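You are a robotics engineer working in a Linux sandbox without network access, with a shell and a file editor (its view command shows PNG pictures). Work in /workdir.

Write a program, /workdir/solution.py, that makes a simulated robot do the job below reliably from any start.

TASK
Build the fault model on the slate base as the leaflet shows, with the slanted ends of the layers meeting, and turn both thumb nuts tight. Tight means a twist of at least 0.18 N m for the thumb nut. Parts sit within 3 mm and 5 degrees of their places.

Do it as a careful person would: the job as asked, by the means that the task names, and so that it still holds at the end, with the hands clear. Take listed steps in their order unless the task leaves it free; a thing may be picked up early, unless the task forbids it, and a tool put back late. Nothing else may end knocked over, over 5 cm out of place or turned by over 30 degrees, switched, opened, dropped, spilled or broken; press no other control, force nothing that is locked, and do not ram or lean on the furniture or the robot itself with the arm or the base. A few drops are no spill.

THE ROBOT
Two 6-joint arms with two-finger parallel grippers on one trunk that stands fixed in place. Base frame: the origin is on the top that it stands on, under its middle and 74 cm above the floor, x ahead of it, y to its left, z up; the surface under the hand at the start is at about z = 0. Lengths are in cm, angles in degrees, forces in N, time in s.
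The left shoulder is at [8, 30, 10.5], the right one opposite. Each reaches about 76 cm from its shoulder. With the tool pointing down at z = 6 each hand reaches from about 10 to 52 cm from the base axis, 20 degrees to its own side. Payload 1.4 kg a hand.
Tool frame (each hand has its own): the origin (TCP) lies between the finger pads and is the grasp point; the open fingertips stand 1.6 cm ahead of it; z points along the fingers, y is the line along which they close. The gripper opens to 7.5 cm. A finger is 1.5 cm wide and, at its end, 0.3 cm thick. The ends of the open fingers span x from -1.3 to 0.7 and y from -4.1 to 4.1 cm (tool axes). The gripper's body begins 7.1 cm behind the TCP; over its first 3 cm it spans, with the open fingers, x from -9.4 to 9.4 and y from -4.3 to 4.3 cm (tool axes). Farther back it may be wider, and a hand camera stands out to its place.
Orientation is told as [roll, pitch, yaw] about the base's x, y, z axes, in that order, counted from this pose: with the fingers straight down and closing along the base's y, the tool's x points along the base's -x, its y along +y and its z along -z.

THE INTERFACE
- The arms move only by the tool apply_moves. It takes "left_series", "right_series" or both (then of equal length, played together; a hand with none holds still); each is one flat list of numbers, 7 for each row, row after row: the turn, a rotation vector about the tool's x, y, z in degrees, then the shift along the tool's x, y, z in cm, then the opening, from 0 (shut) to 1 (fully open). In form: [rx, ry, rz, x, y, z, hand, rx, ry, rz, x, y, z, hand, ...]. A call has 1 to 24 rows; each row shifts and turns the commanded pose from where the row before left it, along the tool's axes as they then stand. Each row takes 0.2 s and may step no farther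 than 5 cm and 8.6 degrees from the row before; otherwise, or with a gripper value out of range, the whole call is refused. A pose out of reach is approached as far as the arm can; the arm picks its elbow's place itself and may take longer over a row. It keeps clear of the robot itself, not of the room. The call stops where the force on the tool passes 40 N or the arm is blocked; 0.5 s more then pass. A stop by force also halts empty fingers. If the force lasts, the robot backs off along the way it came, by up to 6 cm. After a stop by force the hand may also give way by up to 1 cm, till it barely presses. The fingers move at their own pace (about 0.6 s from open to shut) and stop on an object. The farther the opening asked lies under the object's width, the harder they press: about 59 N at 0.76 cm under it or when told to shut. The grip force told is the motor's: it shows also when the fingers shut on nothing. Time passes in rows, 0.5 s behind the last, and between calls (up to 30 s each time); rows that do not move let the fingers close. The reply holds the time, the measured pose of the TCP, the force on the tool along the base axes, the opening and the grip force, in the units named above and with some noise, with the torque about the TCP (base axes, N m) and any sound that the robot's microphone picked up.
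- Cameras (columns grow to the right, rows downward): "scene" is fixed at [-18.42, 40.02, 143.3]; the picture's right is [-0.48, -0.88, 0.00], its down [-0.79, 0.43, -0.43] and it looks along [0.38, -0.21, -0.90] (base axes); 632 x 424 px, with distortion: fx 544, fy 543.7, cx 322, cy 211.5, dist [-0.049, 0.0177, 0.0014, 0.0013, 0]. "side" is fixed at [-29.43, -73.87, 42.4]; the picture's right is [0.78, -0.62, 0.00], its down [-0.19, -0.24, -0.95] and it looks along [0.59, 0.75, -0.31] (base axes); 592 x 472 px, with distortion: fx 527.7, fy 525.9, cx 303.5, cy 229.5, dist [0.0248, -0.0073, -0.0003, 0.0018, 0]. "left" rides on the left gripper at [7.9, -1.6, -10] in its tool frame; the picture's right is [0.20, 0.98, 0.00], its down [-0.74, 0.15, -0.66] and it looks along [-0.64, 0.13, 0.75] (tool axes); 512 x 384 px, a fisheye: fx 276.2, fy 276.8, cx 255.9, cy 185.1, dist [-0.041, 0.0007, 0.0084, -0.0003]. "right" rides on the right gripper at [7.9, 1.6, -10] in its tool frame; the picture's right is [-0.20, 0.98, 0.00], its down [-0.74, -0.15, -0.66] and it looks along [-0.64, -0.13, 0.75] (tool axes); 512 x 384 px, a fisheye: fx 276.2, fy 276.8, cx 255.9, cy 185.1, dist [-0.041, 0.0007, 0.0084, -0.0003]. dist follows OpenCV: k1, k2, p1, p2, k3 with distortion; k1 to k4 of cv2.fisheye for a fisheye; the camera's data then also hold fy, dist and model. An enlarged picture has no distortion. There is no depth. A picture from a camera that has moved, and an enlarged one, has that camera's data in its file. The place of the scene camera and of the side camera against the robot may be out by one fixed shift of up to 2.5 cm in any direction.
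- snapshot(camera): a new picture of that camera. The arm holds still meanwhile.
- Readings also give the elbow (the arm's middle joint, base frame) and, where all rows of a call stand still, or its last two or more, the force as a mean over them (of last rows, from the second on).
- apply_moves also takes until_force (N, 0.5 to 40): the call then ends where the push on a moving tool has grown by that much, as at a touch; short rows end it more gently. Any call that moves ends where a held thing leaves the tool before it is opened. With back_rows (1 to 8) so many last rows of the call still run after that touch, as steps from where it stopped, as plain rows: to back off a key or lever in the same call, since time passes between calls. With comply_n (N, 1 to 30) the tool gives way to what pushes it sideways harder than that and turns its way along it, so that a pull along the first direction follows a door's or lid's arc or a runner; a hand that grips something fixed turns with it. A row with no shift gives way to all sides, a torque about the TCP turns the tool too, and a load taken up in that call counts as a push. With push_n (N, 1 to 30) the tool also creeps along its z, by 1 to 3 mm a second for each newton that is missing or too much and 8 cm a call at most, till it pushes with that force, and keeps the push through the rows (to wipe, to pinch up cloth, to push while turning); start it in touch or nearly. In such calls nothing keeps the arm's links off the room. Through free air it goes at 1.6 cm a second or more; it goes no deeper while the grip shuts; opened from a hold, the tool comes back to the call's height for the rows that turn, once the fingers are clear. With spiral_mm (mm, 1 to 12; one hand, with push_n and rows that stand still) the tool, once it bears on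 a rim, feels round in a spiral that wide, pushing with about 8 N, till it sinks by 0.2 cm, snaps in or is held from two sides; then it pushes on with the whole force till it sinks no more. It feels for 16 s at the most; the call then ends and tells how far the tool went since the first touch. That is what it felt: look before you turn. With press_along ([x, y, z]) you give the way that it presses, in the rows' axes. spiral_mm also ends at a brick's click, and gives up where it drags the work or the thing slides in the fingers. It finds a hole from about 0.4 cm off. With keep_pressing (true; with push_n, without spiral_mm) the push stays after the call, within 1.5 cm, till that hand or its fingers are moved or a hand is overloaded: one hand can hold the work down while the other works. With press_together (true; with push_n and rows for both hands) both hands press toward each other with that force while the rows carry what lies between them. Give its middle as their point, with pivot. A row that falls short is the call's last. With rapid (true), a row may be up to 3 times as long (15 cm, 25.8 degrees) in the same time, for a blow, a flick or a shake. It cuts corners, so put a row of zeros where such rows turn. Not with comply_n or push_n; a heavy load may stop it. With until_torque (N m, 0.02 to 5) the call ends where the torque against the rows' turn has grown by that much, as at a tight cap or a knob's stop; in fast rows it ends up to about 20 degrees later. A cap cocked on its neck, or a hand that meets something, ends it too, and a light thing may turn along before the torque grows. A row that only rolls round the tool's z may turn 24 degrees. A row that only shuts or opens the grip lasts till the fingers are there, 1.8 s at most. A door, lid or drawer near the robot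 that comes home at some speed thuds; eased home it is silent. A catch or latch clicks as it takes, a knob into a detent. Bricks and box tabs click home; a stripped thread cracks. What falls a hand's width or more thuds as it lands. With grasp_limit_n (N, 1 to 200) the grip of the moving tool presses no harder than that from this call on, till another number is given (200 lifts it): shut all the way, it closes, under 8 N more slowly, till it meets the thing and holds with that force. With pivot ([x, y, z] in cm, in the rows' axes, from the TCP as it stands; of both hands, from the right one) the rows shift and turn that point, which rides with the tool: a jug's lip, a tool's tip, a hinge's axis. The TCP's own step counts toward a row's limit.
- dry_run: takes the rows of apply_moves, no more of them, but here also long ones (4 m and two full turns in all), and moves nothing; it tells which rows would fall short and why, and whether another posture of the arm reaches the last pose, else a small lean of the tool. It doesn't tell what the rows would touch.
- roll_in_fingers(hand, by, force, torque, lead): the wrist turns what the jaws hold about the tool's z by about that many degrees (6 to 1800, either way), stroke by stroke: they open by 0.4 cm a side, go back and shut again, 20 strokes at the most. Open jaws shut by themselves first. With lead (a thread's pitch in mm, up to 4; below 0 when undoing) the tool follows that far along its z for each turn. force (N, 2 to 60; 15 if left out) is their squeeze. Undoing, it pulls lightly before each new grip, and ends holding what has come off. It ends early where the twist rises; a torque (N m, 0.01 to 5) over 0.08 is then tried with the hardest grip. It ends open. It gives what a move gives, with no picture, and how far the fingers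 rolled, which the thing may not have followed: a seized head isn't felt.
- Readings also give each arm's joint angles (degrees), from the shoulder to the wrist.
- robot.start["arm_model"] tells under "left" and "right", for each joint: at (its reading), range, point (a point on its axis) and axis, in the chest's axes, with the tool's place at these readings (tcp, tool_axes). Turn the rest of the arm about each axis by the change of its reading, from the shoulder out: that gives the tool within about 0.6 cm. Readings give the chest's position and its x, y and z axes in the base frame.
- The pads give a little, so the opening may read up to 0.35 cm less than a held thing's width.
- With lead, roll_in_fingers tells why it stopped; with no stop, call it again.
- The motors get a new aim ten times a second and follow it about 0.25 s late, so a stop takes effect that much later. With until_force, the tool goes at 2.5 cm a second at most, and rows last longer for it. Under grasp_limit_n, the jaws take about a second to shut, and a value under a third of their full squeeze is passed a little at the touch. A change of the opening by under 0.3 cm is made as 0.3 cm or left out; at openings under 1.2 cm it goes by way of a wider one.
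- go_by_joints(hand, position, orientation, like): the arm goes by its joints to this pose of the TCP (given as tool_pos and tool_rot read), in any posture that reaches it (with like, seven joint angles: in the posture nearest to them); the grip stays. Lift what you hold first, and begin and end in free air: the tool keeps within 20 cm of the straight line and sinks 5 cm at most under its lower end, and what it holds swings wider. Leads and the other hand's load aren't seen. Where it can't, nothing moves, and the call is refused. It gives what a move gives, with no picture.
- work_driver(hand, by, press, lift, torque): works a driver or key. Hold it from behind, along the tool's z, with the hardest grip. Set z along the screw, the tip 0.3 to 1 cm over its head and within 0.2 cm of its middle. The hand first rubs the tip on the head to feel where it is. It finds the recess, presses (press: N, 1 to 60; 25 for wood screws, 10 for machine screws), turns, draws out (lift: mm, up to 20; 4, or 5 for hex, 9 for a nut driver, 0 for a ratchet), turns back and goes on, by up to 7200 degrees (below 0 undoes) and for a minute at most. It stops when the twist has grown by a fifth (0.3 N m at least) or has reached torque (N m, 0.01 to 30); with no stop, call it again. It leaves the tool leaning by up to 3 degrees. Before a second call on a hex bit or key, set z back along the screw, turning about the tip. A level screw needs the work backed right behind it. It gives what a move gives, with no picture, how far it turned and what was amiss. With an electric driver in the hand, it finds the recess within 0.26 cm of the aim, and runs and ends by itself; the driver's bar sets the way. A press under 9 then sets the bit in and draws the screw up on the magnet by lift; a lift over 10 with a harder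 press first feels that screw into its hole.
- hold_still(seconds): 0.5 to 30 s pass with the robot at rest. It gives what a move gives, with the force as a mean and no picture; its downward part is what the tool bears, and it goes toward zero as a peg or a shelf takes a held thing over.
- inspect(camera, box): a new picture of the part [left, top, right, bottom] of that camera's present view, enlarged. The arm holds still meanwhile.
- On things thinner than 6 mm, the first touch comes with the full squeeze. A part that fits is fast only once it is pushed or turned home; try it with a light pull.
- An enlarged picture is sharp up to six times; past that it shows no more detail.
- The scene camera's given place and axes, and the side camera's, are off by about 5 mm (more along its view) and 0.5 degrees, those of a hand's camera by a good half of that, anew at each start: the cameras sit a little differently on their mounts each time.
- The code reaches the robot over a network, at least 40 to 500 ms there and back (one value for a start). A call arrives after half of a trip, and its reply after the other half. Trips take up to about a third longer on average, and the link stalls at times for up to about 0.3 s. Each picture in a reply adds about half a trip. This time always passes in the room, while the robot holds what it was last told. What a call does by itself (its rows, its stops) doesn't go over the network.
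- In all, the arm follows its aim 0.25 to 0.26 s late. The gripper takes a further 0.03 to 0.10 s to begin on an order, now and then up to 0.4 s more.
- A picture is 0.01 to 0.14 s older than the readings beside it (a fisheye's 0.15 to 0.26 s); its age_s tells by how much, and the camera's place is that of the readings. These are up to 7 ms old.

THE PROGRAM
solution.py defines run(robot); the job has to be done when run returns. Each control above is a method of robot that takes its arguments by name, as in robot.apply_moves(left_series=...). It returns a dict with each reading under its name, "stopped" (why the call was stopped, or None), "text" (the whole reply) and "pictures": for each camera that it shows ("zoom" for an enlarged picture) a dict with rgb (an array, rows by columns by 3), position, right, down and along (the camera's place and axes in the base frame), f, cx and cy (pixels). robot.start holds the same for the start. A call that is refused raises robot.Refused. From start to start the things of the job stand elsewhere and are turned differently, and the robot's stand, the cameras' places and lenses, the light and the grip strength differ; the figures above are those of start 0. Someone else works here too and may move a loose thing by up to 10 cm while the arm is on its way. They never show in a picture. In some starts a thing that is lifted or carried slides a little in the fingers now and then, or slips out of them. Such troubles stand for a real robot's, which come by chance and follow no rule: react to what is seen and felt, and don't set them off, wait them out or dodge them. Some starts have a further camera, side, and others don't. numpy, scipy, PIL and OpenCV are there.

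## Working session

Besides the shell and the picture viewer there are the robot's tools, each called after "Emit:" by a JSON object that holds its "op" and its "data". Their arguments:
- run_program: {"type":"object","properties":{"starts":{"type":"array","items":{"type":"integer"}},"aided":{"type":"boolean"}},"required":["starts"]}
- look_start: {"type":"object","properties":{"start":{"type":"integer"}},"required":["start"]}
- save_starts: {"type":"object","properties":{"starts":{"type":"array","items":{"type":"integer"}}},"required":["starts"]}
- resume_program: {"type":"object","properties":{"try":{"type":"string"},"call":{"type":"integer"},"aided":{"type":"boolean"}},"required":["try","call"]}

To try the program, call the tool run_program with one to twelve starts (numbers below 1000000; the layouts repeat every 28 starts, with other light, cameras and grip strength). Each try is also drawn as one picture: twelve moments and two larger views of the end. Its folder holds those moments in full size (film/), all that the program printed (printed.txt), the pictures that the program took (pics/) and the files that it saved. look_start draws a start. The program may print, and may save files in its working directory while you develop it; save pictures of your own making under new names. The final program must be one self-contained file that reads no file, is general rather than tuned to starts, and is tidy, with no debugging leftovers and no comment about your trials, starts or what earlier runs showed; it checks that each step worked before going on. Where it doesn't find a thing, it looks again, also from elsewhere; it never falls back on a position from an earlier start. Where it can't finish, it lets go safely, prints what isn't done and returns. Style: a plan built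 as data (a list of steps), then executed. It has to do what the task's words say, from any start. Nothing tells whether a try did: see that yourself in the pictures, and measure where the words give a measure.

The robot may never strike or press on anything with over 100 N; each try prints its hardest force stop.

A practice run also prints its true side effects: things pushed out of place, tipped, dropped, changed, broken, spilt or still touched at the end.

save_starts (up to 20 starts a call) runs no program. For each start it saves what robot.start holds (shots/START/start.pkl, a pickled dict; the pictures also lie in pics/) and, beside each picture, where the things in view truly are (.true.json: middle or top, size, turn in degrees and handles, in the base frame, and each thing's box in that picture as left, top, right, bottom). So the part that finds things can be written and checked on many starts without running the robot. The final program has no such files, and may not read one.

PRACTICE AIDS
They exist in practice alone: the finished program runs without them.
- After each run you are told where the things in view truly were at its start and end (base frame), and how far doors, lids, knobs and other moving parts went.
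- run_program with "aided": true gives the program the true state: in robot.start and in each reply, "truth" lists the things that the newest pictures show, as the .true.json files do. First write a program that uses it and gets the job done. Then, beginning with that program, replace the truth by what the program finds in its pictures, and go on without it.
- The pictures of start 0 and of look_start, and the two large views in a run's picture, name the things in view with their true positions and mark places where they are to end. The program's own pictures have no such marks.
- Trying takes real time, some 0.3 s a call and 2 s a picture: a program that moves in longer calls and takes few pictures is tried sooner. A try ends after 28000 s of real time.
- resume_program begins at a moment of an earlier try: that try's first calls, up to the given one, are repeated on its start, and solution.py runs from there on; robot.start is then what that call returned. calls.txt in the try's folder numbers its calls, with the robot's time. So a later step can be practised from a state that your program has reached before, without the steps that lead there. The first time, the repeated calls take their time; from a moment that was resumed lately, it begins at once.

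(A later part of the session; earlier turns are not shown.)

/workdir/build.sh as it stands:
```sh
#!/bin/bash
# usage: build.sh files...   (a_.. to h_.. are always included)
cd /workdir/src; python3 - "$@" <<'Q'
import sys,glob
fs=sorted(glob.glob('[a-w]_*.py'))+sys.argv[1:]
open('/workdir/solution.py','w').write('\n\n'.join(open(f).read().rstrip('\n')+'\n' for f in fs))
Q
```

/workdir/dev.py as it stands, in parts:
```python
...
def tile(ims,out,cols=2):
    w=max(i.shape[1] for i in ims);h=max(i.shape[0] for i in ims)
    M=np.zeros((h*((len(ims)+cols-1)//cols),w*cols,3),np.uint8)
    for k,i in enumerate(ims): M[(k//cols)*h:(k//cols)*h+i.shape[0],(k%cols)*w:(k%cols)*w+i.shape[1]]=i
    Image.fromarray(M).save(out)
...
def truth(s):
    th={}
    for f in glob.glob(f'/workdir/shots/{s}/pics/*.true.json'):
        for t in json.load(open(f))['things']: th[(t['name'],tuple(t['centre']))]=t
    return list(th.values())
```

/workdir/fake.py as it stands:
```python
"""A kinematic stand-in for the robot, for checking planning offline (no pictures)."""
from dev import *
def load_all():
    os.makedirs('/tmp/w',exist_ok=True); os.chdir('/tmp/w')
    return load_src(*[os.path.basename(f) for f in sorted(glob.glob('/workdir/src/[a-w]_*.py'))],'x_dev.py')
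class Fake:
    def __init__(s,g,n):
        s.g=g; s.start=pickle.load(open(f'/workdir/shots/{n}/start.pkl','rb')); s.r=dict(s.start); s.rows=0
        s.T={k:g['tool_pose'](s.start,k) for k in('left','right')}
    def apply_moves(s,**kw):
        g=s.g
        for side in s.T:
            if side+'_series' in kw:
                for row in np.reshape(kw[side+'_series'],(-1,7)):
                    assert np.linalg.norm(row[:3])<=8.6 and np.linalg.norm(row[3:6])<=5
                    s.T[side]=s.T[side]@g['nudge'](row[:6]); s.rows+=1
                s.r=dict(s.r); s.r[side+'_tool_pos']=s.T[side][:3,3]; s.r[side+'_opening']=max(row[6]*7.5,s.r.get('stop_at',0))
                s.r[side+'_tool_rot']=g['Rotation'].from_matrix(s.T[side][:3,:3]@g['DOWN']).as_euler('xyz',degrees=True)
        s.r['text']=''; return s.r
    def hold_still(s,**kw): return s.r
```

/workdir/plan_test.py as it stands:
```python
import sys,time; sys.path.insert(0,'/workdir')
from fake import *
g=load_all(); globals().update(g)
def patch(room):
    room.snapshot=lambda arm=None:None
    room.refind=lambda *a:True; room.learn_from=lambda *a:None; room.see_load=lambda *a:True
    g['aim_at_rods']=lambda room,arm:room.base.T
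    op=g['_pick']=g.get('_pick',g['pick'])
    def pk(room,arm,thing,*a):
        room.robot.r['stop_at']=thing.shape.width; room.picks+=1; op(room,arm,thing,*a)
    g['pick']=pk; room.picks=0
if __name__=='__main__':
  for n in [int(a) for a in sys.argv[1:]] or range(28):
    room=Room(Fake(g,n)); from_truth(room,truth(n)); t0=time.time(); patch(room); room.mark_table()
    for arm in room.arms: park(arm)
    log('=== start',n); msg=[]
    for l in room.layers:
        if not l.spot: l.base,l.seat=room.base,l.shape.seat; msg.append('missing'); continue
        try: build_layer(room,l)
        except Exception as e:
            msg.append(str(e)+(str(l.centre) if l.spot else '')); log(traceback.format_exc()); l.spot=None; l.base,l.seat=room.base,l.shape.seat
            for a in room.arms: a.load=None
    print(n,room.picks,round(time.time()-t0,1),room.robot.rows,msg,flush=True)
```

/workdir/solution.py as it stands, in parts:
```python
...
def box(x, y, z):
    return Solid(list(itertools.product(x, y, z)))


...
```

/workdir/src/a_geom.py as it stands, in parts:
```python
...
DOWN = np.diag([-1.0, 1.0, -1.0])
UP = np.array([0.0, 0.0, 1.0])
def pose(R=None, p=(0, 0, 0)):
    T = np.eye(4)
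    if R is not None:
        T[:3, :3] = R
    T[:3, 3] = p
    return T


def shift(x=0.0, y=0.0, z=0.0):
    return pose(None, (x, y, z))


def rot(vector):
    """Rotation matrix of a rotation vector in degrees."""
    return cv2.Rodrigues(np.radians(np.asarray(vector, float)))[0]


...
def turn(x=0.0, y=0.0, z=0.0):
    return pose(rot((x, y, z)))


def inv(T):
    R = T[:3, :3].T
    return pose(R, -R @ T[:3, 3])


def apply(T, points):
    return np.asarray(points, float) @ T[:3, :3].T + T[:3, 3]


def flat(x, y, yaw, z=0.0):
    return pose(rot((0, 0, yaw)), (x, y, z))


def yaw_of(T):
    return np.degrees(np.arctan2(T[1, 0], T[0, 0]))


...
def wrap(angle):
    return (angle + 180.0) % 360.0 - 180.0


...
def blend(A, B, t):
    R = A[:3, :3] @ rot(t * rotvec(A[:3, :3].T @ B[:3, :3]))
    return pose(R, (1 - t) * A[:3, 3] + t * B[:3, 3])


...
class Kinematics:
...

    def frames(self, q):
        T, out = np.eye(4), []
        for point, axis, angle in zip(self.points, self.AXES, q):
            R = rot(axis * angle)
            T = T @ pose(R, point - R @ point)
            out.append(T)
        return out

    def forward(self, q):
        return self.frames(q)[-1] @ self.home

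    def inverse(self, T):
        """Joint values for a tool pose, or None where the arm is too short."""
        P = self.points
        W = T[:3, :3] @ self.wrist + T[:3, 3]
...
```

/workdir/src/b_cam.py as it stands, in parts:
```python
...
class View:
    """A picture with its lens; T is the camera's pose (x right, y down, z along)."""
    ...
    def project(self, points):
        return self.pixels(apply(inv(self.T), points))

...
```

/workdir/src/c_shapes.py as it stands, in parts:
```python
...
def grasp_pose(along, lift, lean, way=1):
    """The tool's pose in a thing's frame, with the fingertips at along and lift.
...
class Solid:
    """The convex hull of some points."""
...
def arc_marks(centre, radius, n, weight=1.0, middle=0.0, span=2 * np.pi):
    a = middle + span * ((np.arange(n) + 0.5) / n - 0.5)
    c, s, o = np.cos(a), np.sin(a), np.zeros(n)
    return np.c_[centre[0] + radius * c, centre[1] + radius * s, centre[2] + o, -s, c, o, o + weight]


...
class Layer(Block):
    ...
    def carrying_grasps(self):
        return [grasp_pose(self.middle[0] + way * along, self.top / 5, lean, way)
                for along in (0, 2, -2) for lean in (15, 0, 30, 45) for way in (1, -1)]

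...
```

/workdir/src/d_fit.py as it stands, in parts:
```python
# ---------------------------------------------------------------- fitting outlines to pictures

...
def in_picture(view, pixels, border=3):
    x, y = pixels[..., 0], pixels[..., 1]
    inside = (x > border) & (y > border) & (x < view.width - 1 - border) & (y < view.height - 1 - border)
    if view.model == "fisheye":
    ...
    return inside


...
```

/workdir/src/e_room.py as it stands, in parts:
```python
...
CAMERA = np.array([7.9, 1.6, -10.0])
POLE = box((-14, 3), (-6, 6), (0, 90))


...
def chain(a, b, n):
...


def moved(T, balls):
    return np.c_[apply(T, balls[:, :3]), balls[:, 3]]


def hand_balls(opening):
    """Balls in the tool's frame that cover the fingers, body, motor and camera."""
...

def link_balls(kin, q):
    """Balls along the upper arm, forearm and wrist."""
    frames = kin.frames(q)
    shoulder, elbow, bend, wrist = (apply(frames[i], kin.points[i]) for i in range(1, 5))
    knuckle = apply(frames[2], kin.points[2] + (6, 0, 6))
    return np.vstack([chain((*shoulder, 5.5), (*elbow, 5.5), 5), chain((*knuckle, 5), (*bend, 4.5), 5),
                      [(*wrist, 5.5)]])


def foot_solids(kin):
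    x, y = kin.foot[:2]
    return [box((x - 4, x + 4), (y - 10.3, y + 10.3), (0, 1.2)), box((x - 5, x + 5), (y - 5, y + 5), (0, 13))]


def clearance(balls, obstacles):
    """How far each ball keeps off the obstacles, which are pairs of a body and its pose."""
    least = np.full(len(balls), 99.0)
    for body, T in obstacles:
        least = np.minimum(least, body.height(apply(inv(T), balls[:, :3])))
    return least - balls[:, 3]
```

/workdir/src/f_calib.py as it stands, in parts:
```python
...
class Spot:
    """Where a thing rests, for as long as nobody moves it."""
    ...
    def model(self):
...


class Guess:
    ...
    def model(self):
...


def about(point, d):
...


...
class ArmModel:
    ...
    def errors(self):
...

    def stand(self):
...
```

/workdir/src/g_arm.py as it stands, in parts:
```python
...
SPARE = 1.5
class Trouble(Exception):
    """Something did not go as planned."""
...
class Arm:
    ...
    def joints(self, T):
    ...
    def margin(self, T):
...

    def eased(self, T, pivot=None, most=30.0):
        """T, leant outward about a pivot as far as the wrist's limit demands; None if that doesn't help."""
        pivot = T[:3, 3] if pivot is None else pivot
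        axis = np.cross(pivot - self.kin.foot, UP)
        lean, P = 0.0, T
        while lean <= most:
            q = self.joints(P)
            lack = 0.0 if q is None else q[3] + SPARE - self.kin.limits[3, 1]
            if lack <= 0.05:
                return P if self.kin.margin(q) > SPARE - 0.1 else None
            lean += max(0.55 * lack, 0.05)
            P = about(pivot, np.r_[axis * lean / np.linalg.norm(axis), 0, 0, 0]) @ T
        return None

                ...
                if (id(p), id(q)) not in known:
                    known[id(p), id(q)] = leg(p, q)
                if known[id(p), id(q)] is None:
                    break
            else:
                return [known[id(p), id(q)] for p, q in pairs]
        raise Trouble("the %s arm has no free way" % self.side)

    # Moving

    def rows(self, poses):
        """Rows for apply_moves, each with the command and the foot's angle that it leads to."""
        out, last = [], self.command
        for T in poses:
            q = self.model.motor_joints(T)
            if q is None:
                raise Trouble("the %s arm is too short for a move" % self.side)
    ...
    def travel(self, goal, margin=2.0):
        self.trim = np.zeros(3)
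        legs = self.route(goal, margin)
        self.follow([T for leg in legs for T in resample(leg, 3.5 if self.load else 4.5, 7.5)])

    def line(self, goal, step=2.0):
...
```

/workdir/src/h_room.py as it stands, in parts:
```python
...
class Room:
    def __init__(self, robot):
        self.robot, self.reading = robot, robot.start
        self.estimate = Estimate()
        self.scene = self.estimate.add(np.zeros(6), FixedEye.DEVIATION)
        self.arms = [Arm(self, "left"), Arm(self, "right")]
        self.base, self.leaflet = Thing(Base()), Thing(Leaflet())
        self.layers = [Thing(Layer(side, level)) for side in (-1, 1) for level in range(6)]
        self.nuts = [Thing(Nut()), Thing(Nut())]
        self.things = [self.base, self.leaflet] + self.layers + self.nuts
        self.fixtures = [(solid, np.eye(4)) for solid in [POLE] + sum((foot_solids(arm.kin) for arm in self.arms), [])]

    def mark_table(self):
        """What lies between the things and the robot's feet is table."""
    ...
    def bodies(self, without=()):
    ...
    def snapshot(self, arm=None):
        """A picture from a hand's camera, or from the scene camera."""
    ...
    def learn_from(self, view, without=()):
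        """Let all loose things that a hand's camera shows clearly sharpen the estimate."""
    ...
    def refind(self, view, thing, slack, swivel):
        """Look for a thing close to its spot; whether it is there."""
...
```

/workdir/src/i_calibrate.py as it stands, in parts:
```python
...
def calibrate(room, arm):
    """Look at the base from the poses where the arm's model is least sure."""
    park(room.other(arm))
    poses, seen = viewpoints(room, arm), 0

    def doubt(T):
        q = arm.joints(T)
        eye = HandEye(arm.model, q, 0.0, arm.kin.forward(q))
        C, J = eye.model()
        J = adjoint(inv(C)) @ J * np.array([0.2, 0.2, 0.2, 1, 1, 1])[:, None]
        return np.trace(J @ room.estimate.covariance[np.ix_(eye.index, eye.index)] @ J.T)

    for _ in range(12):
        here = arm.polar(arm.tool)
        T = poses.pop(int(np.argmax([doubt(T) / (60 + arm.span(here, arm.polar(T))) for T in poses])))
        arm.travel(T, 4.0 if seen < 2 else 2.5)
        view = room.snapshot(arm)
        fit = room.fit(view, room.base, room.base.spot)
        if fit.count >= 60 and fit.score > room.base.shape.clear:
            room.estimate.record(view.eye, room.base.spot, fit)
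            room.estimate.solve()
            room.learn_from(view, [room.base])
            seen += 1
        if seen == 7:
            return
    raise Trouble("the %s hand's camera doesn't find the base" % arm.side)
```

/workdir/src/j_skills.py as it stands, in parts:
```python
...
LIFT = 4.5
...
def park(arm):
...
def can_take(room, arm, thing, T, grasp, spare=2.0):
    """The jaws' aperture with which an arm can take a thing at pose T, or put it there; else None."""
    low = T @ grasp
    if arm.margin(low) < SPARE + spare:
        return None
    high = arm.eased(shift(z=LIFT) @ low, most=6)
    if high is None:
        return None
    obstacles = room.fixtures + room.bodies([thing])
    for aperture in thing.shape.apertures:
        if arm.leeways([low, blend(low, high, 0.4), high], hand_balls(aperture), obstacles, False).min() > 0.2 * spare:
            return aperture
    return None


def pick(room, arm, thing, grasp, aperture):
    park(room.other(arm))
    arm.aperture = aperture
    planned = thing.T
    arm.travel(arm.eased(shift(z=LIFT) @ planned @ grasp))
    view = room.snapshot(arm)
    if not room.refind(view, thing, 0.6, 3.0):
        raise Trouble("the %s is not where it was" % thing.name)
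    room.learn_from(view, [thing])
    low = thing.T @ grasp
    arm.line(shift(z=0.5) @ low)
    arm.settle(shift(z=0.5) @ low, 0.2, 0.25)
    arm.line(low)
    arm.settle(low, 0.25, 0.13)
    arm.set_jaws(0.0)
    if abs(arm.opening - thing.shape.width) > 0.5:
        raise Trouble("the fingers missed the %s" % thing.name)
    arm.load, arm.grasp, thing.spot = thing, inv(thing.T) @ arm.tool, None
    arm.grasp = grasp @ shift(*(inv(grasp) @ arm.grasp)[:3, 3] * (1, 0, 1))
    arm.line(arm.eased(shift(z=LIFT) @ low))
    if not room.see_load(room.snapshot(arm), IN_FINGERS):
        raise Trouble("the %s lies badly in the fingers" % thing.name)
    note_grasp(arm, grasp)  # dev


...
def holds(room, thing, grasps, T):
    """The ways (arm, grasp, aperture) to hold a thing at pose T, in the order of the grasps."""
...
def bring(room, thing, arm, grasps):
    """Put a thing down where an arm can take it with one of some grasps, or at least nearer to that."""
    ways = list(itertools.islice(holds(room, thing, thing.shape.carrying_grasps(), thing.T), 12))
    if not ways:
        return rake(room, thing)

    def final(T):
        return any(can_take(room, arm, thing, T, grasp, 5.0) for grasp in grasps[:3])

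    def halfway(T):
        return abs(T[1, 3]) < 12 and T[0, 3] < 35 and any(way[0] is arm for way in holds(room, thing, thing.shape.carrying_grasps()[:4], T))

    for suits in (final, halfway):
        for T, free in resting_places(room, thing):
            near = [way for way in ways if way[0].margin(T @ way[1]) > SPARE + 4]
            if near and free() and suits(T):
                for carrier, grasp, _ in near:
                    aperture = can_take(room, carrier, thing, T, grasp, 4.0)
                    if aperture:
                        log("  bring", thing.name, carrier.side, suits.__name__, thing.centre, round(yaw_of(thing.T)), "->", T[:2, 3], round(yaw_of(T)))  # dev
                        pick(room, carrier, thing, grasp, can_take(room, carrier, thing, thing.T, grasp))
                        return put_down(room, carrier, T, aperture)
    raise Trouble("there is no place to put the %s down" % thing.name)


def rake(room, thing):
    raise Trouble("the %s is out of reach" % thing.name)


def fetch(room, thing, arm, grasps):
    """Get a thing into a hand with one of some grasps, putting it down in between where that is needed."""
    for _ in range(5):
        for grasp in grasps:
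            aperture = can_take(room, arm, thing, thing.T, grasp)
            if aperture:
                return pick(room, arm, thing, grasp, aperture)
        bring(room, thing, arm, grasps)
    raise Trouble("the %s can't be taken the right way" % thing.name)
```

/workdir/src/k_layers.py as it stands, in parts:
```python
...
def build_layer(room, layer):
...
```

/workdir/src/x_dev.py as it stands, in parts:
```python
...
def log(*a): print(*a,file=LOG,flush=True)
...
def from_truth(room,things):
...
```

```bash
cd /workdir && python3 - <<'Q'
import re
def sub(path, old, new, count=1):
    s=open(path).read(); assert old in s,(path,old); open(path,'w').write(s.replace(old,new,count))
sub('src/a_geom.py','''    def frames(self, q):
        T, out = np.eye(4), []
        for point, axis, angle in zip(self.points, self.AXES, q):
            R = rot(axis * angle)
            T = T @ pose(R, point - R @ point)
            out.append(T)
        return out

    def forward(self, q):
        return self.frames(q)[-1] @ self.home
''','''    def frames(self, q):
        """How each link is moved from the zero posture; q may hold many postures."""
        angle = np.radians(q)[..., None, None]
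        K = np.cross(np.eye(3), self.AXES[:, None])
        R = np.eye(3) + np.sin(angle) * K + (1 - np.cos(angle)) * (K @ K)
        T = np.tile(np.eye(4), R.shape[:-2] + (1, 1))
        T[..., :3, :3], T[..., :3, 3] = R, self.points - (R @ self.points[:, :, None])[..., 0]
        for i in range(1, 6):
            T[..., i, :, :] = T[..., i - 1, :, :] @ T[..., i, :, :]
        return T

    def forward(self, q):
        return self.frames(q)[..., 5, :, :] @ self.home
''')
sub('src/e_room.py','''def moved(T, balls):
    return np.c_[apply(T, balls[:, :3]), balls[:, 3]]
''','''def moved(T, balls):
    """Balls carried to a pose, or to each of many."""
    centres = balls[:, :3] @ np.swapaxes(T[..., :3, :3], -1, -2) + T[..., None, :3, 3]
    return np.concatenate([centres, np.broadcast_to(balls[:, 3:], centres.shape[:-1] + (1,))], -1)
''')
sub('src/e_room.py','''def link_balls(kin, q):
    """Balls along the upper arm, forearm and wrist."""
    frames = kin.frames(q)
    shoulder, elbow, bend, wrist = (apply(frames[i], kin.points[i]) for i in range(1, 5))
    knuckle = apply(frames[2], kin.points[2] + (6, 0, 6))
    return np.vstack([chain((*shoulder, 5.5), (*elbow, 5.5), 5), chain((*knuckle, 5), (*bend, 4.5), 5),
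                      [(*wrist, 5.5)]])
''','''def link_balls(kin, frames):
    """Balls along the upper arm, forearm and wrist."""
    shoulder, elbow, bend, wrist = kin.points[1:5]
    links = (chain((*shoulder, 5.5), (*elbow, 5.5), 5), chain((*elbow + (6, 0, 6), 5), (*bend, 4.5), 5),
             np.array([(*wrist, 5.5)]))
    return np.concatenate([moved(frames[..., i + 1, :, :], balls) for i, balls in enumerate(links)], -2)
''')
s=open('src/g_arm.py').read()
i=s.index('    def eased(self'); j=s.index('    # Moving')
new='''    def eased(self, T, pivot=None, most=30.0, spare=SPARE):
        """T, leant outward about a pivot as little as the joints demand; None if that doesn't help."""
        if self.margin(T) >= spare:
            return T
        pivot = T[:3, 3] if pivot is None else pivot
        axis = np.cross(pivot - self.kin.foot, UP)

        def leant(angle):
            return about(pivot, np.r_[axis * angle / np.linalg.norm(axis), 0, 0, 0]) @ T

        low, high = 0.0, next((a for a in np.linspace(0, most, 5)[1:] if self.margin(leant(a)) >= spare), None)
        if high is None:
            return None
        while high - low > 0.1:
            half = (low + high) / 2
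            low, high = (low, half) if self.margin(leant(half)) >= spare else (half, high)
        return leant(high)

    def balls(self):
        links = link_balls(self.kin, self.model.stand() @ self.kin.frames(self.q + self.model.errors()[0]))
        return np.vstack([links, moved(self.tool, hand_balls(self.opening))])

    def cargo(self):
        """Balls in the tool's frame for the hand and what it holds."""
        if self.load is None:
            return hand_balls(self.aperture)
        return np.vstack([hand_balls(self.opening), moved(inv(self.grasp), self.load.shape.balls)])

    def room_at(self, postures, cargo, obstacles, table=True):
        """How far the arm keeps off everything in each of some postures."""
        frames = self.model.stand() @ self.kin.frames(np.array(postures) + self.model.errors()[0])
        links, hand = link_balls(self.kin, frames), moved(frames[:, 5] @ self.kin.home, cargo)
        own = np.linalg.norm(hand[:, :, None, :3] - links[:, None, :4, :3], axis=3) - hand[:, :, 3:] - links[:, None, :4, 3]
        balls = np.concatenate([links[:, 3:], hand], 1).reshape(-1, 4)
        least = clearance(balls, obstacles)
        if table:
            least = np.minimum(least, balls[:, 2] - balls[:, 3])
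        return np.minimum(least.reshape(len(frames), -1).min(1), own.min((1, 2)) + 1.0)

    def leeways(self, poses, cargo, obstacles, table=True):
        return self.room_at([self.joints(T) for T in poses], cargo, obstacles, table)

    # Finding a way

    def polar(self, T):
        """Bearing, radius and height about the arm's foot."""
        x, y = T[:2, 3] - self.kin.foot[:2]
        return math.degrees(math.atan2(y, x)), math.hypot(x, y), T[2, 3]

    def at_polar(self, bearing, radius, height, heading=0.0, lean=0.0, sway=0.0):
        return (flat(*self.kin.foot[:2], bearing) @ flat(radius, 0, heading, height)
                @ turn(y=lean) @ turn(x=sway) @ pose(DOWN))

    def poses(self, postures):
        return self.model.stand() @ self.kin.forward(np.array(postures) + self.model.errors()[0])

    @staticmethod
    def span(a, b):
        """About how far the hand goes between two postures."""
        return np.linalg.norm((b - a) * (0.7, 0.6, 0.6, 0.4, 0.35, 0.22), axis=-1)

    def route(self, goal, margin):
        """Postures on a free way to a pose; close to its ends the way may be as tight as they are."""
        cargo, obstacles = self.cargo(), self.room.obstacles(self)
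        ends = [self.joints(self.tool), self.joints(goal)]
        if self.kin.margin(ends[1]) < 0:
            raise Trouble("the %s arm can't reach a pose" % self.side)
        ends[0] = self.q if ends[0] is None else ends[0]
        tight, ends = self.room_at(ends, cargo, obstacles) - 0.15, np.array(ends)
        for wide, slope, effort in ((margin + 1, 0.3, 150), (margin, 0.15, 400), (margin / 2, 0.05, 1500)):
            def free(a, b):
                postures = np.linspace(a, b, 2 + int(self.span(a, b) / 1.2))
                need = np.minimum((tight + slope * self.span(postures[:, None], ends)).min(1), wide)
                clear = np.r_[self.room_at(postures, cargo, obstacles) >= need, False]
                return postures[:np.argmin(clear)] if not clear[:-1].all() else None

            way = self.explore(ends, free, effort)
            if way:
                return self.shorten(way, free)
        raise Trouble("the %s arm has no free way" % self.side)

    def explore(self, ends, blocked, effort):
        """Grow a tree of free moves from either end till the two meet."""
        rng = np.random.default_rng(0)
        trees = [[[end]] for end in ends]
        low, high = self.kin.limits[:, 0] + SPARE, self.kin.limits[:, 1] - SPARE
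        low[[2, 4]], high[4] = (SPARE - 62, -50), 50

        def grow(tree, aim):
            way = tree[int(np.argmin(self.span(np.array([way[-1] for way in tree]), aim)))]
            part = blocked(way[-1], aim)
            if part is None or len(part) > 2:
                tree.append(way + [aim if part is None else part[-2]])
            return part is None

        aim = ends[0]
        for k in range(effort):
            mine, other = trees[k % 2], trees[1 - k % 2]
            count = len(mine)
            grow(mine, aim)
            if len(mine) > count and grow(other, mine[-1][-1]):
                return trees[0][-1] + trees[1][-1][-2::-1]
            t = rng.choice([0, 1, rng.uniform()])
            aim = ends[0] + t * (ends[1] - ends[0]) + rng.normal(0, 1, 6) * (1, 1, 1, 1, 0.6, 1.3) * rng.choice([8, 16, 30])
            aim = np.clip(aim, low, high)
        return None

    def shorten(self, way, blocked):
        """Leave out corners, and draw the others toward the straight way."""
        for share in (1.0, 0.5, 0.5, 0.3, 1.0):
            k = 1
            while k < len(way) - 1:
                a, corner, b = way[k - 1:k + 2]
                if blocked(a, b) is None:
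                    del way[k]
                    continue
                t = self.span(a, corner) / (self.span(a, corner) + self.span(corner, b) + 1e-9)
                drawn = corner + share * (a + t * (b - a) - corner)
                if share < 1 and blocked(a, drawn) is None and blocked(drawn, b) is None:
                    way[k] = drawn
                k += 1
        return way

'''
s=s[:i]+new+s[j:]
s=s.replace('def free(a, b):','def blocked(a, b):\n                """None for a free move, else the postures up to where it is free."""').replace('self.explore(ends, free, effort)','self.explore(ends, blocked, effort)').replace('self.shorten(way, free)','self.shorten(way, blocked)')
s=s.replace('''        legs = self.route(goal, margin)
''','''        way = self.route(goal, margin)
        legs = [self.poses(np.linspace(a, b, 2 + int(self.span(a, b) / 1.5))) for a, b in zip(way, way[1:])]
''')
open('src/g_arm.py','w').write(s)
sub('src/i_calibrate.py','''        here = arm.polar(arm.tool)
        T = poses.pop(int(np.argmax([doubt(T) / (60 + arm.span(here, arm.polar(T))) for T in poses])))''','''        T = poses.pop(int(np.argmax([doubt(T) / (60 + arm.span(arm.q, arm.joints(T))) for T in poses])))''')
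sub('src/c_shapes.py','''for along in (0, 2, -2) for lean in (15, 0, 30, 45) for way in (1, -1)]''','''for along in (0, 2, -2) for lean in (15, 0, 30, 45, -15, -30) for way in (1, -1)]''')
sub('src/j_skills.py','''    high = arm.eased(shift(z=LIFT) @ low, most=6)''','''    high = arm.eased(shift(z=LIFT) @ low, most=12)''')
Q
time python3 plan_test.py 0 1 2 3 4 5 6 7 8 2>&1 | tail
```

```text
0 19 16.5 1632 []
1 20 16.0 1676 ['the right blue layer is out of reach[ 53.6 -50.2   0.8]']
2 22 30.4 1891 []
3 18 22.6 1659 []
4 21 22.6 1736 []
5 20 15.4 1648 ['the right black layer is out of reach[55.4  56.6   0.65]']
6 18 18.1 1651 []
7 21 22.1 1866 []
8 21 29.0 1843 []
real	3m13.302s
user	3m11.754s
sys	0m0.358s
```

```bash
cd /workdir && cat > /tmp/t.py <<'Q'
import sys; sys.path.insert(0,'/workdir')
from plan_test import *
for n in range(28):
    room=Room(Fake(g,n)); from_truth(room,truth(n))
    for l in room.layers:
        if not l.spot: print(n,'missing',l.name); continue
        ways=list(holds(room,l,l.shape.carrying_grasps(),l.T))
        if len(ways)<2:
            arm=min(room.arms,key=lambda a:a.polar(shift(*l.centre))[1]); b,r,_=arm.polar(shift(*l.centre))
            best=[]
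            for k,gr in enumerate(l.shape.carrying_grasps()):
                T=l.T@gr; ax=l.T[:3,0]
                for s in sorted(np.arange(-30,31,1),key=abs):
                    if arm.margin(about(apply(T,(0,0,1.6)),np.r_[ax*s,0,0,0])@T)>3.5: best.append((abs(s),k)); break
            print(n,l.name,l.centre,len(ways),'r',round(r,1),'heading',round(wrap(yaw_of(l.T)-b)),sorted(best)[:3])
    for l in room.nuts:
        if l.spot:
            r=min(a.polar(shift(*l.centre))[1] for a in room.arms)
            if r>48 or r<15: print(n,'nut',l.centre,round(r,1))
Q
python3 /tmp/t.py
```

```text
0 nut [ 15.4  -23.     0.97] 11.7
1 right blue layer [ 53.6 -50.2   0.8] 0 r 51.7 heading -85 [(np.int64(2), 8), (np.int64(2), 20), (np.int64(2), 22)]
5 right black layer [55.4  56.6   0.65] 0 r 56.1 heading -95 [(np.int64(12), 0), (np.int64(12), 3), (np.int64(12), 4)]
12 left black layer [60.   43.9   0.65] 0 r 55.8 heading 110 [(np.int64(2), 11), (np.int64(2), 23), (np.int64(2), 35)]
16 right red layer [  6.3 -14.    0.8] 0 r 16.0 heading 176 [(np.int64(0), 0), (np.int64(0), 2), (np.int64(0), 4)]
16 nut [14.   19.7   0.97] 13.0
19 nut [49.3   7.4   0.97] 48.9
20 right red layer [ 63.2 -23.3   0.8] 0 r 57.6 heading -70 [(np.int64(6), 7), (np.int64(6), 10), (np.int64(6), 19)]
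21 nut [ 13.4  -21.3    0.97] 11.4
26 left red layer [ 15.2 -31.3   0.8] 0 r 9.3 heading 88 [(np.int64(0), 0), (np.int64(0), 1), (np.int64(0), 2)]
26 nut [ 12.2  -19.5    0.97] 12.2
27 left black layer [58.8  57.5   0.65] 0 r 59.5 heading -60 [(np.int64(3), 34), (np.int64(4), 10), (np.int64(4), 19)]
```

```bash
cd /workdir && ls shots/16/pics shots/26/pics && python3 - <<'Q'
from dev import *
ims=[]
for n in (16,26):
    for c in ('scene','side'):
        f=glob.glob(f'shots/{n}/pics/*{c}.png')
        if f: ims.append(np.array(Image.open(f[0]).convert('RGB')))
tile(ims,'/tmp/m.png',2)
Q
```

```text
shots/16/pics:
000_left.json
000_left.png
000_left.true.json
000_right.json
000_right.png
000_right.true.json
000_scene.json
000_scene.png
000_scene.true.json
000_side.json
000_side.png
000_side.true.json

shots/26/pics:
000_left.json
000_left.png
000_left.true.json
000_right.json
000_right.png
000_right.true.json
000_scene.json
000_scene.png
000_scene.true.json
000_side.json
000_side.png
000_side.true.json
```

View /tmp/m.png

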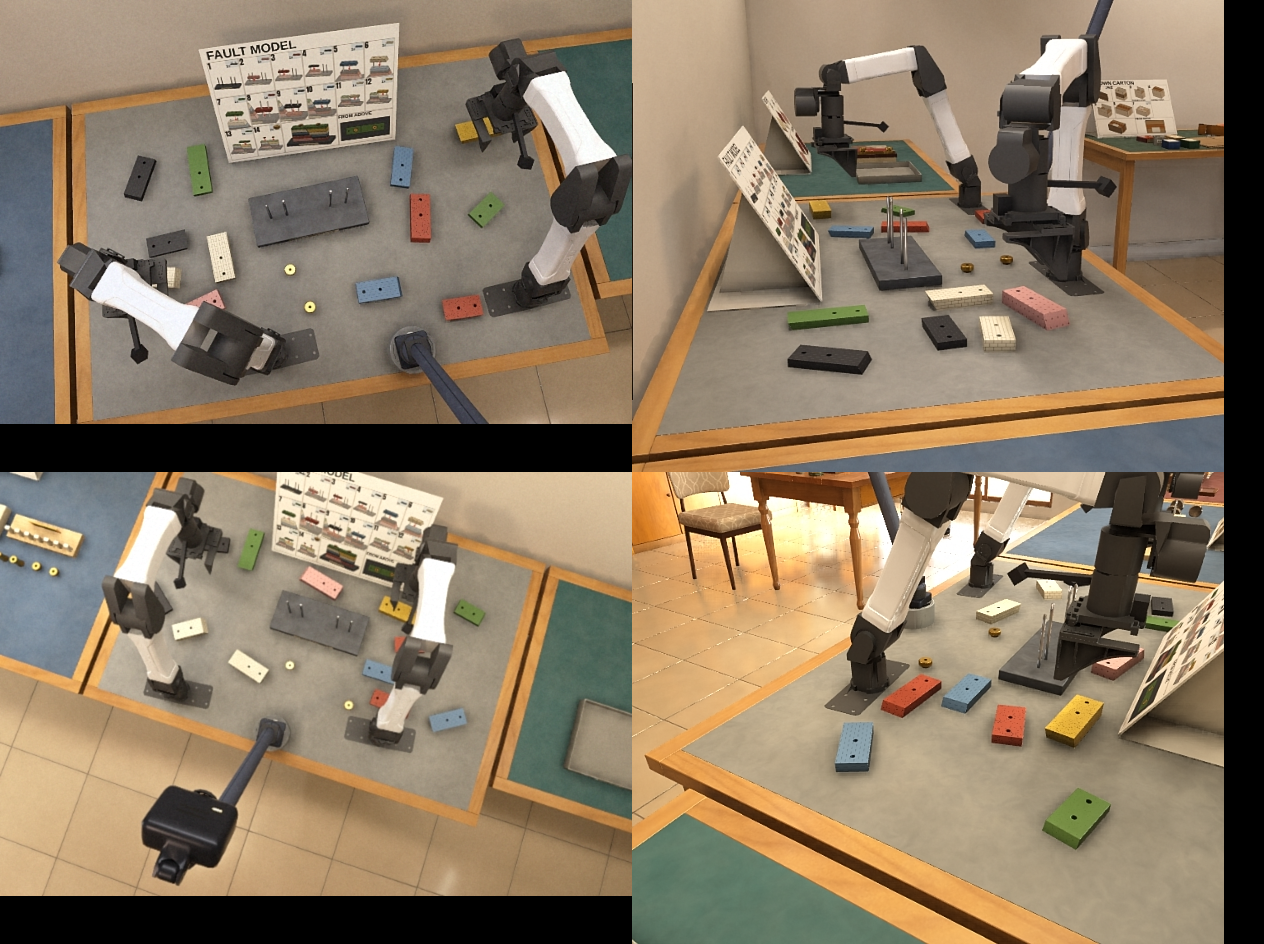

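```bash
cd /workdir && cat > /tmp/t2.py <<'Q'
import sys; sys.path.insert(0,'/workdir')
from plan_test import *
ims=[]
for n in range(28):
    room=Room(Fake(g,n))
    for cam in ('side',):
        if cam not in room.robot.start['pictures']: continue
        v=View(room.robot.start['pictures'][cam])
        for c in ((0,0,8),(6,-30,8),(6,30,8)):
            px=v.project(np.array([c],float))[0]; d=np.linalg.norm(v.T[:3,3]-c)
            if in_picture(v,px,50) and d<95 and apply(inv(v.T),c)[2]>0:
                S=5; im=cv2.resize(v.rgb,None,fx=S,fy=S,interpolation=cv2.INTER_CUBIC)
                for z in (0,4,8,12,16):
                    for r in (3,5):
                        P=v.project(arc_marks((c[0],c[1],z),r,40)[:,:3])
                        for p in P: cv2.circle(im,tuple(int(a) for a in (p+0.5)*S),1,(0,255,0) if r==3 else (255,0,0),-1)
                h=int(14*v.f[0]/d*S); x,y=(px*S).astype(int)
                im=cv2.resize(cv2.getRectSubPix(im,(2*h,2*h),(float(x),float(y))),(400,400),interpolation=cv2.INTER_AREA)
                cv2.putText(im,f'{n} {c[1]} {v.T[:2,3].round()}',(5,15),0,0.5,(255,255,0),1)
                ims.append((c[1]!=0,d,im))
print(len(ims))
A=[i[2] for i in sorted(ims,key=lambda i:i[1]) if not i[0]][:4]+[i[2] for i in sorted(ims,key=lambda i:i[1]) if i[0]][:8]
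tile(A,'/tmp/m.png',4)
print(room.arms[0].kin.points)
Q
python3 /tmp/t2.py
```

```text
17
[[ 5.99 30.01  6.42]
 [ 7.99 30.01 10.51]
 [ 7.99 30.01 36.91]
 [32.49 30.01 42.91]
 [32.49 30.01 35.51]
 [32.49 30.01 35.51]]
```

View /tmp/m.png

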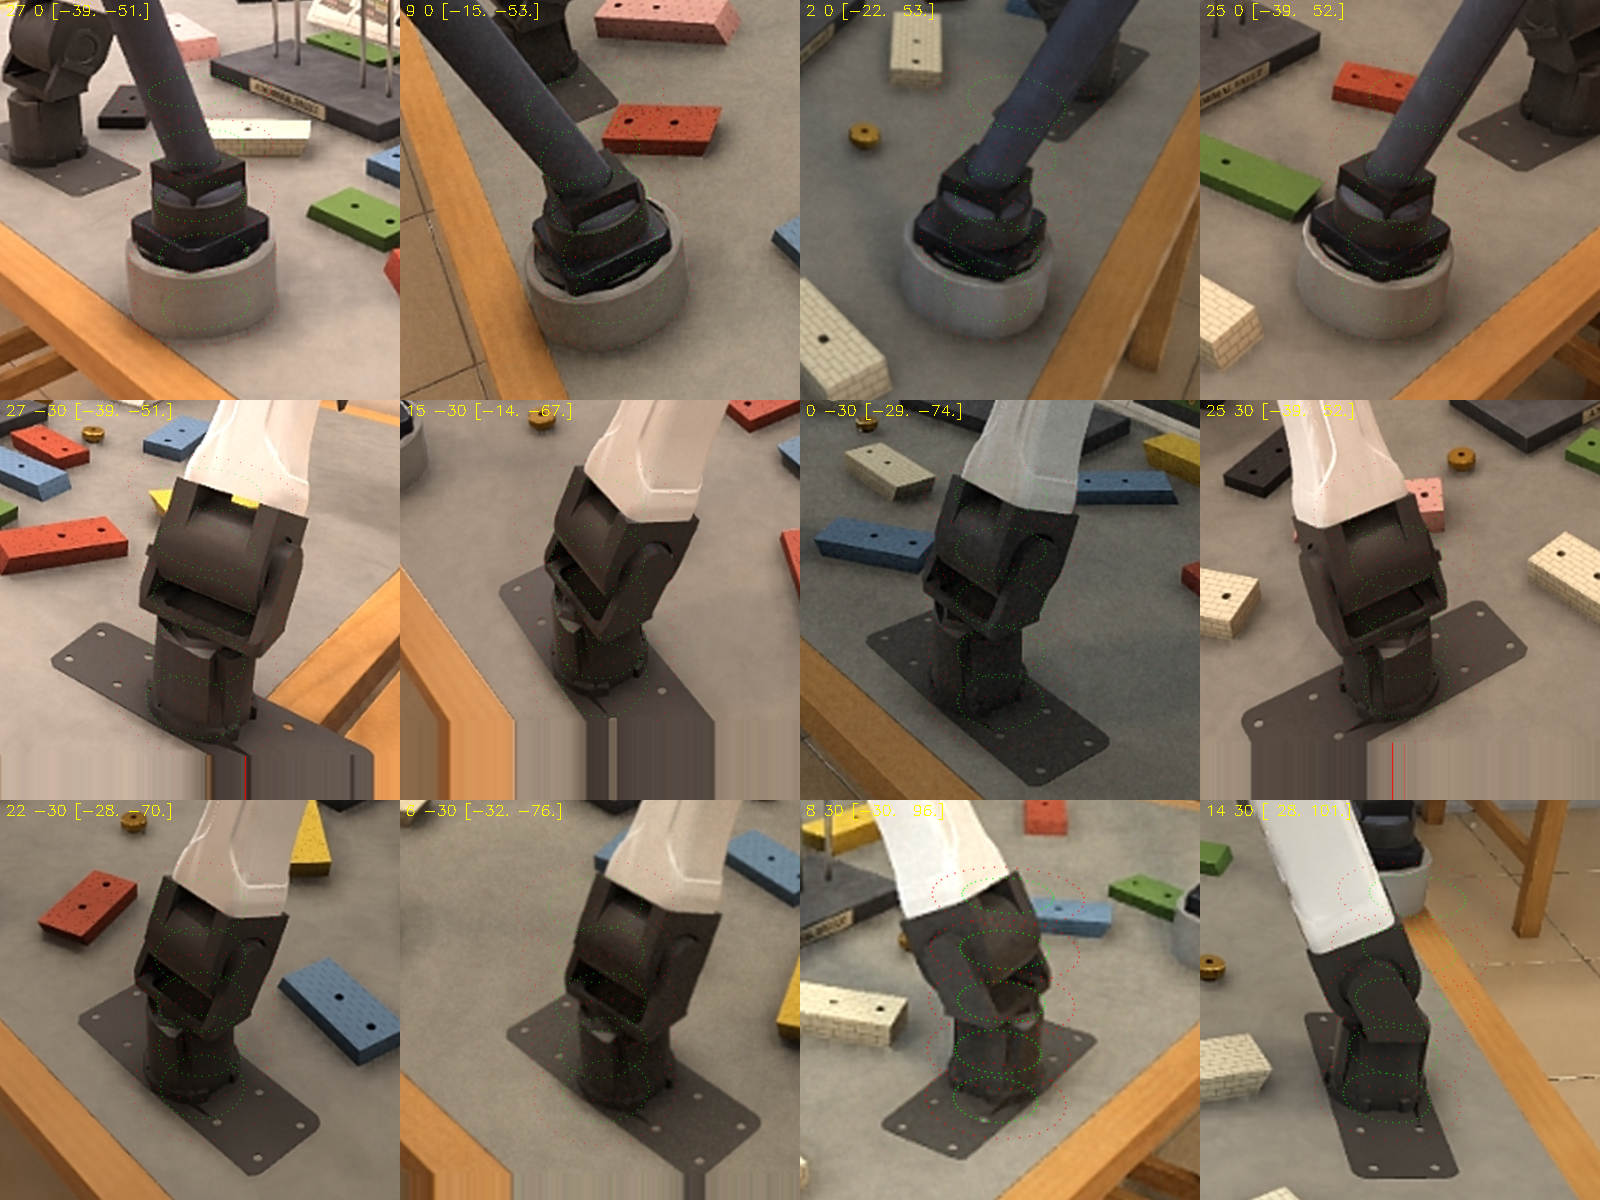

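```bash
cd /workdir && cat > /tmp/ed.py <<'Q'
def sub(path, old, new, count=1):
    path='/workdir/src/'+path
    s=open(path).read(); assert old in s,(path,old); open(path,'w').write(s.replace(old,new,count))
def between(path, a, b, new):
    path='/workdir/src/'+path
    s=open(path).read(); i=s.index(a); j=s.index(b,i) if b else len(s); open(path,'w').write(s[:i]+new+s[j:])
Q
python3 - <<'Q'
import sys; sys.path.insert(0,'/tmp')
from ed import *
sub('e_room.py','POLE = box((-14, 3), (-6, 6), (0, 90))\n','')
between('e_room.py','def foot_solids','def clearance','''def column(*rings):
    """The hull of level rings, each given as x, y, z and radius."""
    return Solid(np.vstack([arc_marks(ring[:3], ring[3], 10)[:, :3] for ring in rings]))


def fixed_solids(feet):
    """The camera's mast, and the arms' feet with their plates."""
    solids = [column((0, 0, 0, 5.7), (0, 0, 5, 5.7), (0, 0, 11, 3.7)), column((0, 0, 10, 2.9), (-22, 0, 60, 4.0))]
    for x, y, _ in feet:
        solids += [box((x - 3.8, x + 3.8), (y - 10.2, y + 10.2), (0, 0.4)), column((x, y, 0, 4.0), (x, y, 8, 4.0))]
    return solids


''')
sub('h_room.py','[POLE] + sum((foot_solids(arm.kin) for arm in self.arms), [])','fixed_solids(arm.kin.foot for arm in self.arms)')
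sub('g_arm.py','own.min((1, 2)) + 1.0','own.min((1, 2)) + 1.5')
between('j_skills.py','def rake(','def fetch','''def shove(room, thing):
    """Slide a thing that no hand can take, with the sides of the fingers, to where one can."""
    others, shape = room.fixtures + room.bodies([thing]), thing.shape
    for distance, heading in itertools.product((6, 9), (90, -90, 0, 180)):
        frame = thing.T @ shift(shape.middle[0]) @ turn(z=heading)
        slide = shift(*frame[:3, 0] * distance)
        passed = np.vstack([moved(blend(thing.T, slide @ thing.T, t), shape.balls) for t in (0.5, 1)])
        if clearance(passed, others).min() < 0.3 or not any(holds(room, thing, shape.carrying_grasps(), slide @ thing.T)):
            continue
        aperture = 5.0 if heading % 180 else 2.0
        for arm, lean, way in itertools.product(room.arms, (0, 20, 35, -20), (1, -1)):
            for behind in np.arange(3, 12, 0.5):
                start = frame @ grasp_pose(-behind, 0.35, lean, way)
                if clearance(moved(start, hand_balls(aperture)), [(shape.solid, thing.T)]).min() > 0.8:
                    break
            stop = shift(*frame[:3, 0] * 0.8) @ slide @ start
            path = [arm.eased(shift(z=LIFT) @ start, most=12), start, stop, arm.eased(shift(z=LIFT) @ slide @ start, most=12)]
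            if (all(T is not None and arm.margin(T) >= SPARE for T in path)
                    and arm.leeways(path, hand_balls(aperture), others, False).min() > 0.5):
                log("  shove", thing.name, arm.side, distance, heading, lean, way, behind)  # dev
                approach(room, arm, thing, path[0], aperture)
                correction = thing.T @ shift(shape.middle[0]) @ turn(z=heading) @ inv(frame)
                for T in path[1:]:
                    arm.line(correction @ T, 1.5)
                thing.spot = Spot(room.estimate, slide @ thing.T, 1.0, 6.0)
                return
    raise Trouble("the %s is out of reach" % thing.name)


''')
sub('j_skills.py','return rake(room, thing)','return shove(room, thing)')
sub('j_skills.py','''def pick(room, arm, thing, grasp, aperture):
    park(room.other(arm))
    arm.aperture = aperture
    planned = thing.T
    arm.travel(arm.eased(shift(z=LIFT) @ planned @ grasp))
    view = room.snapshot(arm)
    if not room.refind(view, thing, 0.6, 3.0):
        raise Trouble("the %s is not where it was" % thing.name)
    room.learn_from(view, [thing])
''','''def approach(room, arm, thing, above, aperture):
    """Go to a pose above a thing and make sure of its place."""
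    park(room.other(arm))
    arm.aperture = aperture
    arm.travel(above)
    view = room.snapshot(arm)
    if not room.refind(view, thing, 0.6, 3.0):
        raise Trouble("the %s is not where it was" % thing.name)
    room.learn_from(view, [thing])


def pick(room, arm, thing, grasp, aperture):
    approach(room, arm, thing, arm.eased(shift(z=LIFT) @ thing.T @ grasp), aperture)
''')
Q
python3 /tmp/t.py | grep -v nut; (time python3 plan_test.py 1 5 12 16 20 26 27) 2>&1 | tail -12; grep shove /tmp/w/log.txt
```

```text
1 right blue layer [ 53.6 -50.2   0.8] 0 r 51.7 heading -85 [(np.int64(2), 8), (np.int64(2), 20), (np.int64(2), 22)]
5 right black layer [55.4  56.6   0.65] 0 r 56.1 heading -95 [(np.int64(12), 0), (np.int64(12), 3), (np.int64(12), 4)]
12 left black layer [60.   43.9   0.65] 0 r 55.8 heading 110 [(np.int64(2), 11), (np.int64(2), 23), (np.int64(2), 35)]
20 right red layer [ 63.2 -23.3   0.8] 0 r 57.6 heading -70 [(np.int64(6), 7), (np.int64(6), 10), (np.int64(6), 19)]
27 left black layer [58.8  57.5   0.65] 0 r 59.5 heading -60 [(np.int64(3), 34), (np.int64(4), 10), (np.int64(4), 19)]
1 21 19.3 1753 []
5 22 16.4 1886 []
12 18 27.0 1705 []
16 19 25.0 1646 []
20 18 18.1 1655 ['the right red layer is out of reach[ 63.2 -23.3   0.8]']
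26 18 16.4 1600 []
27 18 24.1 1502 ['the left black layer is out of reach[58.8  57.5   0.65]']

real	2m26.748s
user	2m52.056s
sys	0m0.436s
  shove right blue layer right 6 -90 35 1 5.5
  shove right black layer left 6 -90 35 1 5.0
  shove left black layer left 6 90 35 1 5.0
  File "j_skills.py", line 141, in shove
  File "j_skills.py", line 141, in shove
```

```bash
cd /workdir && cat > /tmp/t3.py <<'Q'
import sys; sys.path.insert(0,'/workdir')
from plan_test import *
for n,name in ((20,'right red layer'),(27,'left black layer')):
    room=Room(Fake(g,n)); from_truth(room,truth(n))
    thing=[l for l in room.layers if l.name==name][0]
    others, shape = room.fixtures + room.bodies([thing]), thing.shape
    for distance, heading in itertools.product((4,6, 9), (90, -90, 0, 180)):
        frame = thing.T @ shift(shape.middle[0]) @ turn(z=heading)
        slide = shift(*frame[:3, 0] * distance)
        passed = np.vstack([moved(blend(thing.T, slide @ thing.T, t), shape.balls) for t in (0.5, 1)])
        h=any(holds(room, thing, shape.carrying_grasps(), slide @ thing.T))
        print(n,distance,heading,clearance(passed, others).min().round(1),h)
        if not h: continue
        aperture = 5.0 if heading % 180 else 2.0
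        for arm, lean, way in itertools.product(room.arms, (35,45), (1,)):
            for behind in np.arange(3, 12, 0.5):
                start = frame @ grasp_pose(-behind, 0.35, lean, way)
                if clearance(moved(start, hand_balls(aperture)), [(shape.solid, thing.T)]).min() > 0.8:
                    break
            print('   ',arm.side,lean,behind,arm.margin(start))
Q
python3 /tmp/t3.py
```

```text
20 4 90 4.1 False
20 4 -90 0.9 True
    left 35 5.5 -90.0
    left 45 6.0 -90.0
    right 35 5.5 -90.0
    right 45 6.0 26.1100695392511
20 4 0 3.6 False
20 4 180 2.4 False
20 6 90 3.1 False
20 6 -90 -0.5 True
    left 35 5.5 -90.0
    left 45 6.0 -90.0
    right 35 5.5 -90.0
    right 45 6.0 26.1100695392511
20 6 0 3.6 False
20 6 180 0.7 False
20 9 90 1.7 False
20 9 -90 -0.5 True
    left 35 5.5 -90.0
    left 45 6.0 -90.0
    right 35 5.5 -90.0
    right 45 6.0 26.1100695392511
20 9 0 3.9 False
20 9 180 -1.6 False
27 4 90 10.2 False
27 4 -90 5.1 True
    left 35 5.0 -90.0
    left 45 6.0 5.020581005844797
    right 35 5.0 -90.0
    right 45 6.0 -90.0
27 4 0 6.4 False
27 4 180 9.6 False
27 6 90 11.0 False
27 6 -90 3.4 True
    left 35 5.0 -90.0
    left 45 6.0 5.020581005844797
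    right 35 5.0 -90.0
    right 45 6.0 -90.0
27 6 0 5.3 False
27 6 180 9.5 False
27 9 90 12.3 False
27 9 -90 0.9 True
    left 35 5.0 -90.0
    left 45 6.0 5.020581005844797
    right 35 5.0 -90.0
    right 45 6.0 -90.0
27 9 0 3.7 False
27 9 180 9.6 True
    left 35 8.0 -90.0
    left 45 11.5 -90.0
    right 35 8.0 -90.0
    right 45 11.5 -90.0
```

```bash
cd /workdir && python3 - <<'Q'
import sys; sys.path.insert(0,'/tmp')
from ed import *
sub('j_skills.py','itertools.product((6, 9), (90, -90, 0, 180))','itertools.product((6, 4, 9), (90, -90, 0, 180))')
sub('j_skills.py','(0, 20, 35, -20), (1, -1)','(0, 20, 35, 45, -20), (1, -1)')
Q
cat > src/x_exp6.py <<'Q'
def run(robot):
    room=Room(robot); seen={}
    for cam in ('scene',):
        for t in robot.start['truth']: seen[(t['name'],tuple(t['centre']))]=t
    from_truth(room,[t for t in seen.values() if t['name']!='thumb nut' or (abs(t['centre'][1])<75 and 0<t['centre'][0]<70)])
    room.mark_table(); log([t.name for t in room.things if not t.placed])
    try:
        for arm in room.arms: park(arm)
        for t in robot.snapshot(camera='scene')['truth']: seen[(t['name'],tuple(t['centre']))]=t
        for arm in room.arms: calibrate(room,arm)
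        for l in room.layers:
            log('==',l.name,room.reading['time_s'])
            build_layer(room,l)
        for arm in room.arms: park(arm)
    except Exception: log(traceback.format_exc())
    room.robot=None; pickle.dump(room.estimate.value,open('value.pkl','wb'))
Q
./build.sh x_dev.py x_exp6.py; (python3 plan_test.py 20 27 9 10 11 13 14 15 17 18 19 21 22 23 24 25 > /tmp/plan.txt 2>&1 &)
```

```text
(no output)
```

Emit:
{"op": "run_program", "data": {"starts": [19], "aided": true}}

```text
start 19: the program ran to its end; ended at 167 s after 106 calls; force stops 0; side effects: none; picture: runs/011_start19/film.png
truly, at the start (base frame, cm): slate base middle [36.8, -3.1, 6.7], turned -85.0 degrees; pink layer middle [29.1, 20.2, 1.2], turned -94.0 degrees; red layer middle [18.9, -45.5, 0.8], turned -103.0 degrees; black layer middle [50.5, 29.8, 0.7], turned 99.0 degrees; blue layer middle [23.3, -32.1, 0.8], turned -163.0 degrees; cream layer middle [40.3, 48.1, 1.0], turned -48.0 degrees; green layer middle [42.7, -27.9, 0.7], turned 113.0 degrees; red layer middle [21.2, -5.8, 0.8], turned -76.0 degrees; black layer middle [52.1, 45.6, 0.7], turned -52.0 degrees; blue layer middle [57.0, -33.6, 0.8], turned -113.0 degrees; cream layer middle [18.2, 24.4, 1.0], turned -85.0 degrees; yellow layer middle [40.1, -41.2, 1.2], turned -75.0 degrees; green layer middle [41.8, 23.3, 0.7], turned -96.0 degrees; thumb nut middle [25.9, -14.8, 0.7], turned -174.0 degrees; thumb nut middle [49.3, 7.4, 0.7], turned -7.0 degrees; leaflet middle [63.7, -0.4, 13.3], turned -90.0 degrees
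truly, at the end (base frame, cm): slate base middle [36.8, -3.1, 6.7], turned -85.0 degrees; pink layer middle [36.4, 1.1, 3.4], turned -85.0 degrees; red layer middle [15.0, -25.6, 0.8], turned -105.0 degrees; black layer middle [50.5, 29.8, 0.7], turned 99.0 degrees; blue layer middle [23.3, -32.1, 0.8], turned -163.0 degrees; cream layer middle [40.3, 48.1, 1.0], turned -48.0 degrees; green layer middle [42.7, -27.9, 0.7], turned 113.0 degrees; red layer middle [21.2, -5.8, 0.8], turned -76.0 degrees; black layer middle [52.1, 45.6, 0.7], turned -52.0 degrees; blue layer middle [57.0, -33.6, 0.8], turned -113.0 degrees; cream layer middle [18.2, 24.4, 1.0], turned -85.0 degrees; yellow layer middle [40.1, -41.2, 1.2], turned -75.0 degrees; green layer middle [41.8, 23.3, 0.7], turned -96.0 degrees; thumb nut middle [25.9, -14.8, 0.7], turned -174.0 degrees; thumb nut middle [49.3, 7.4, 0.7], turned -7.0 degrees
```

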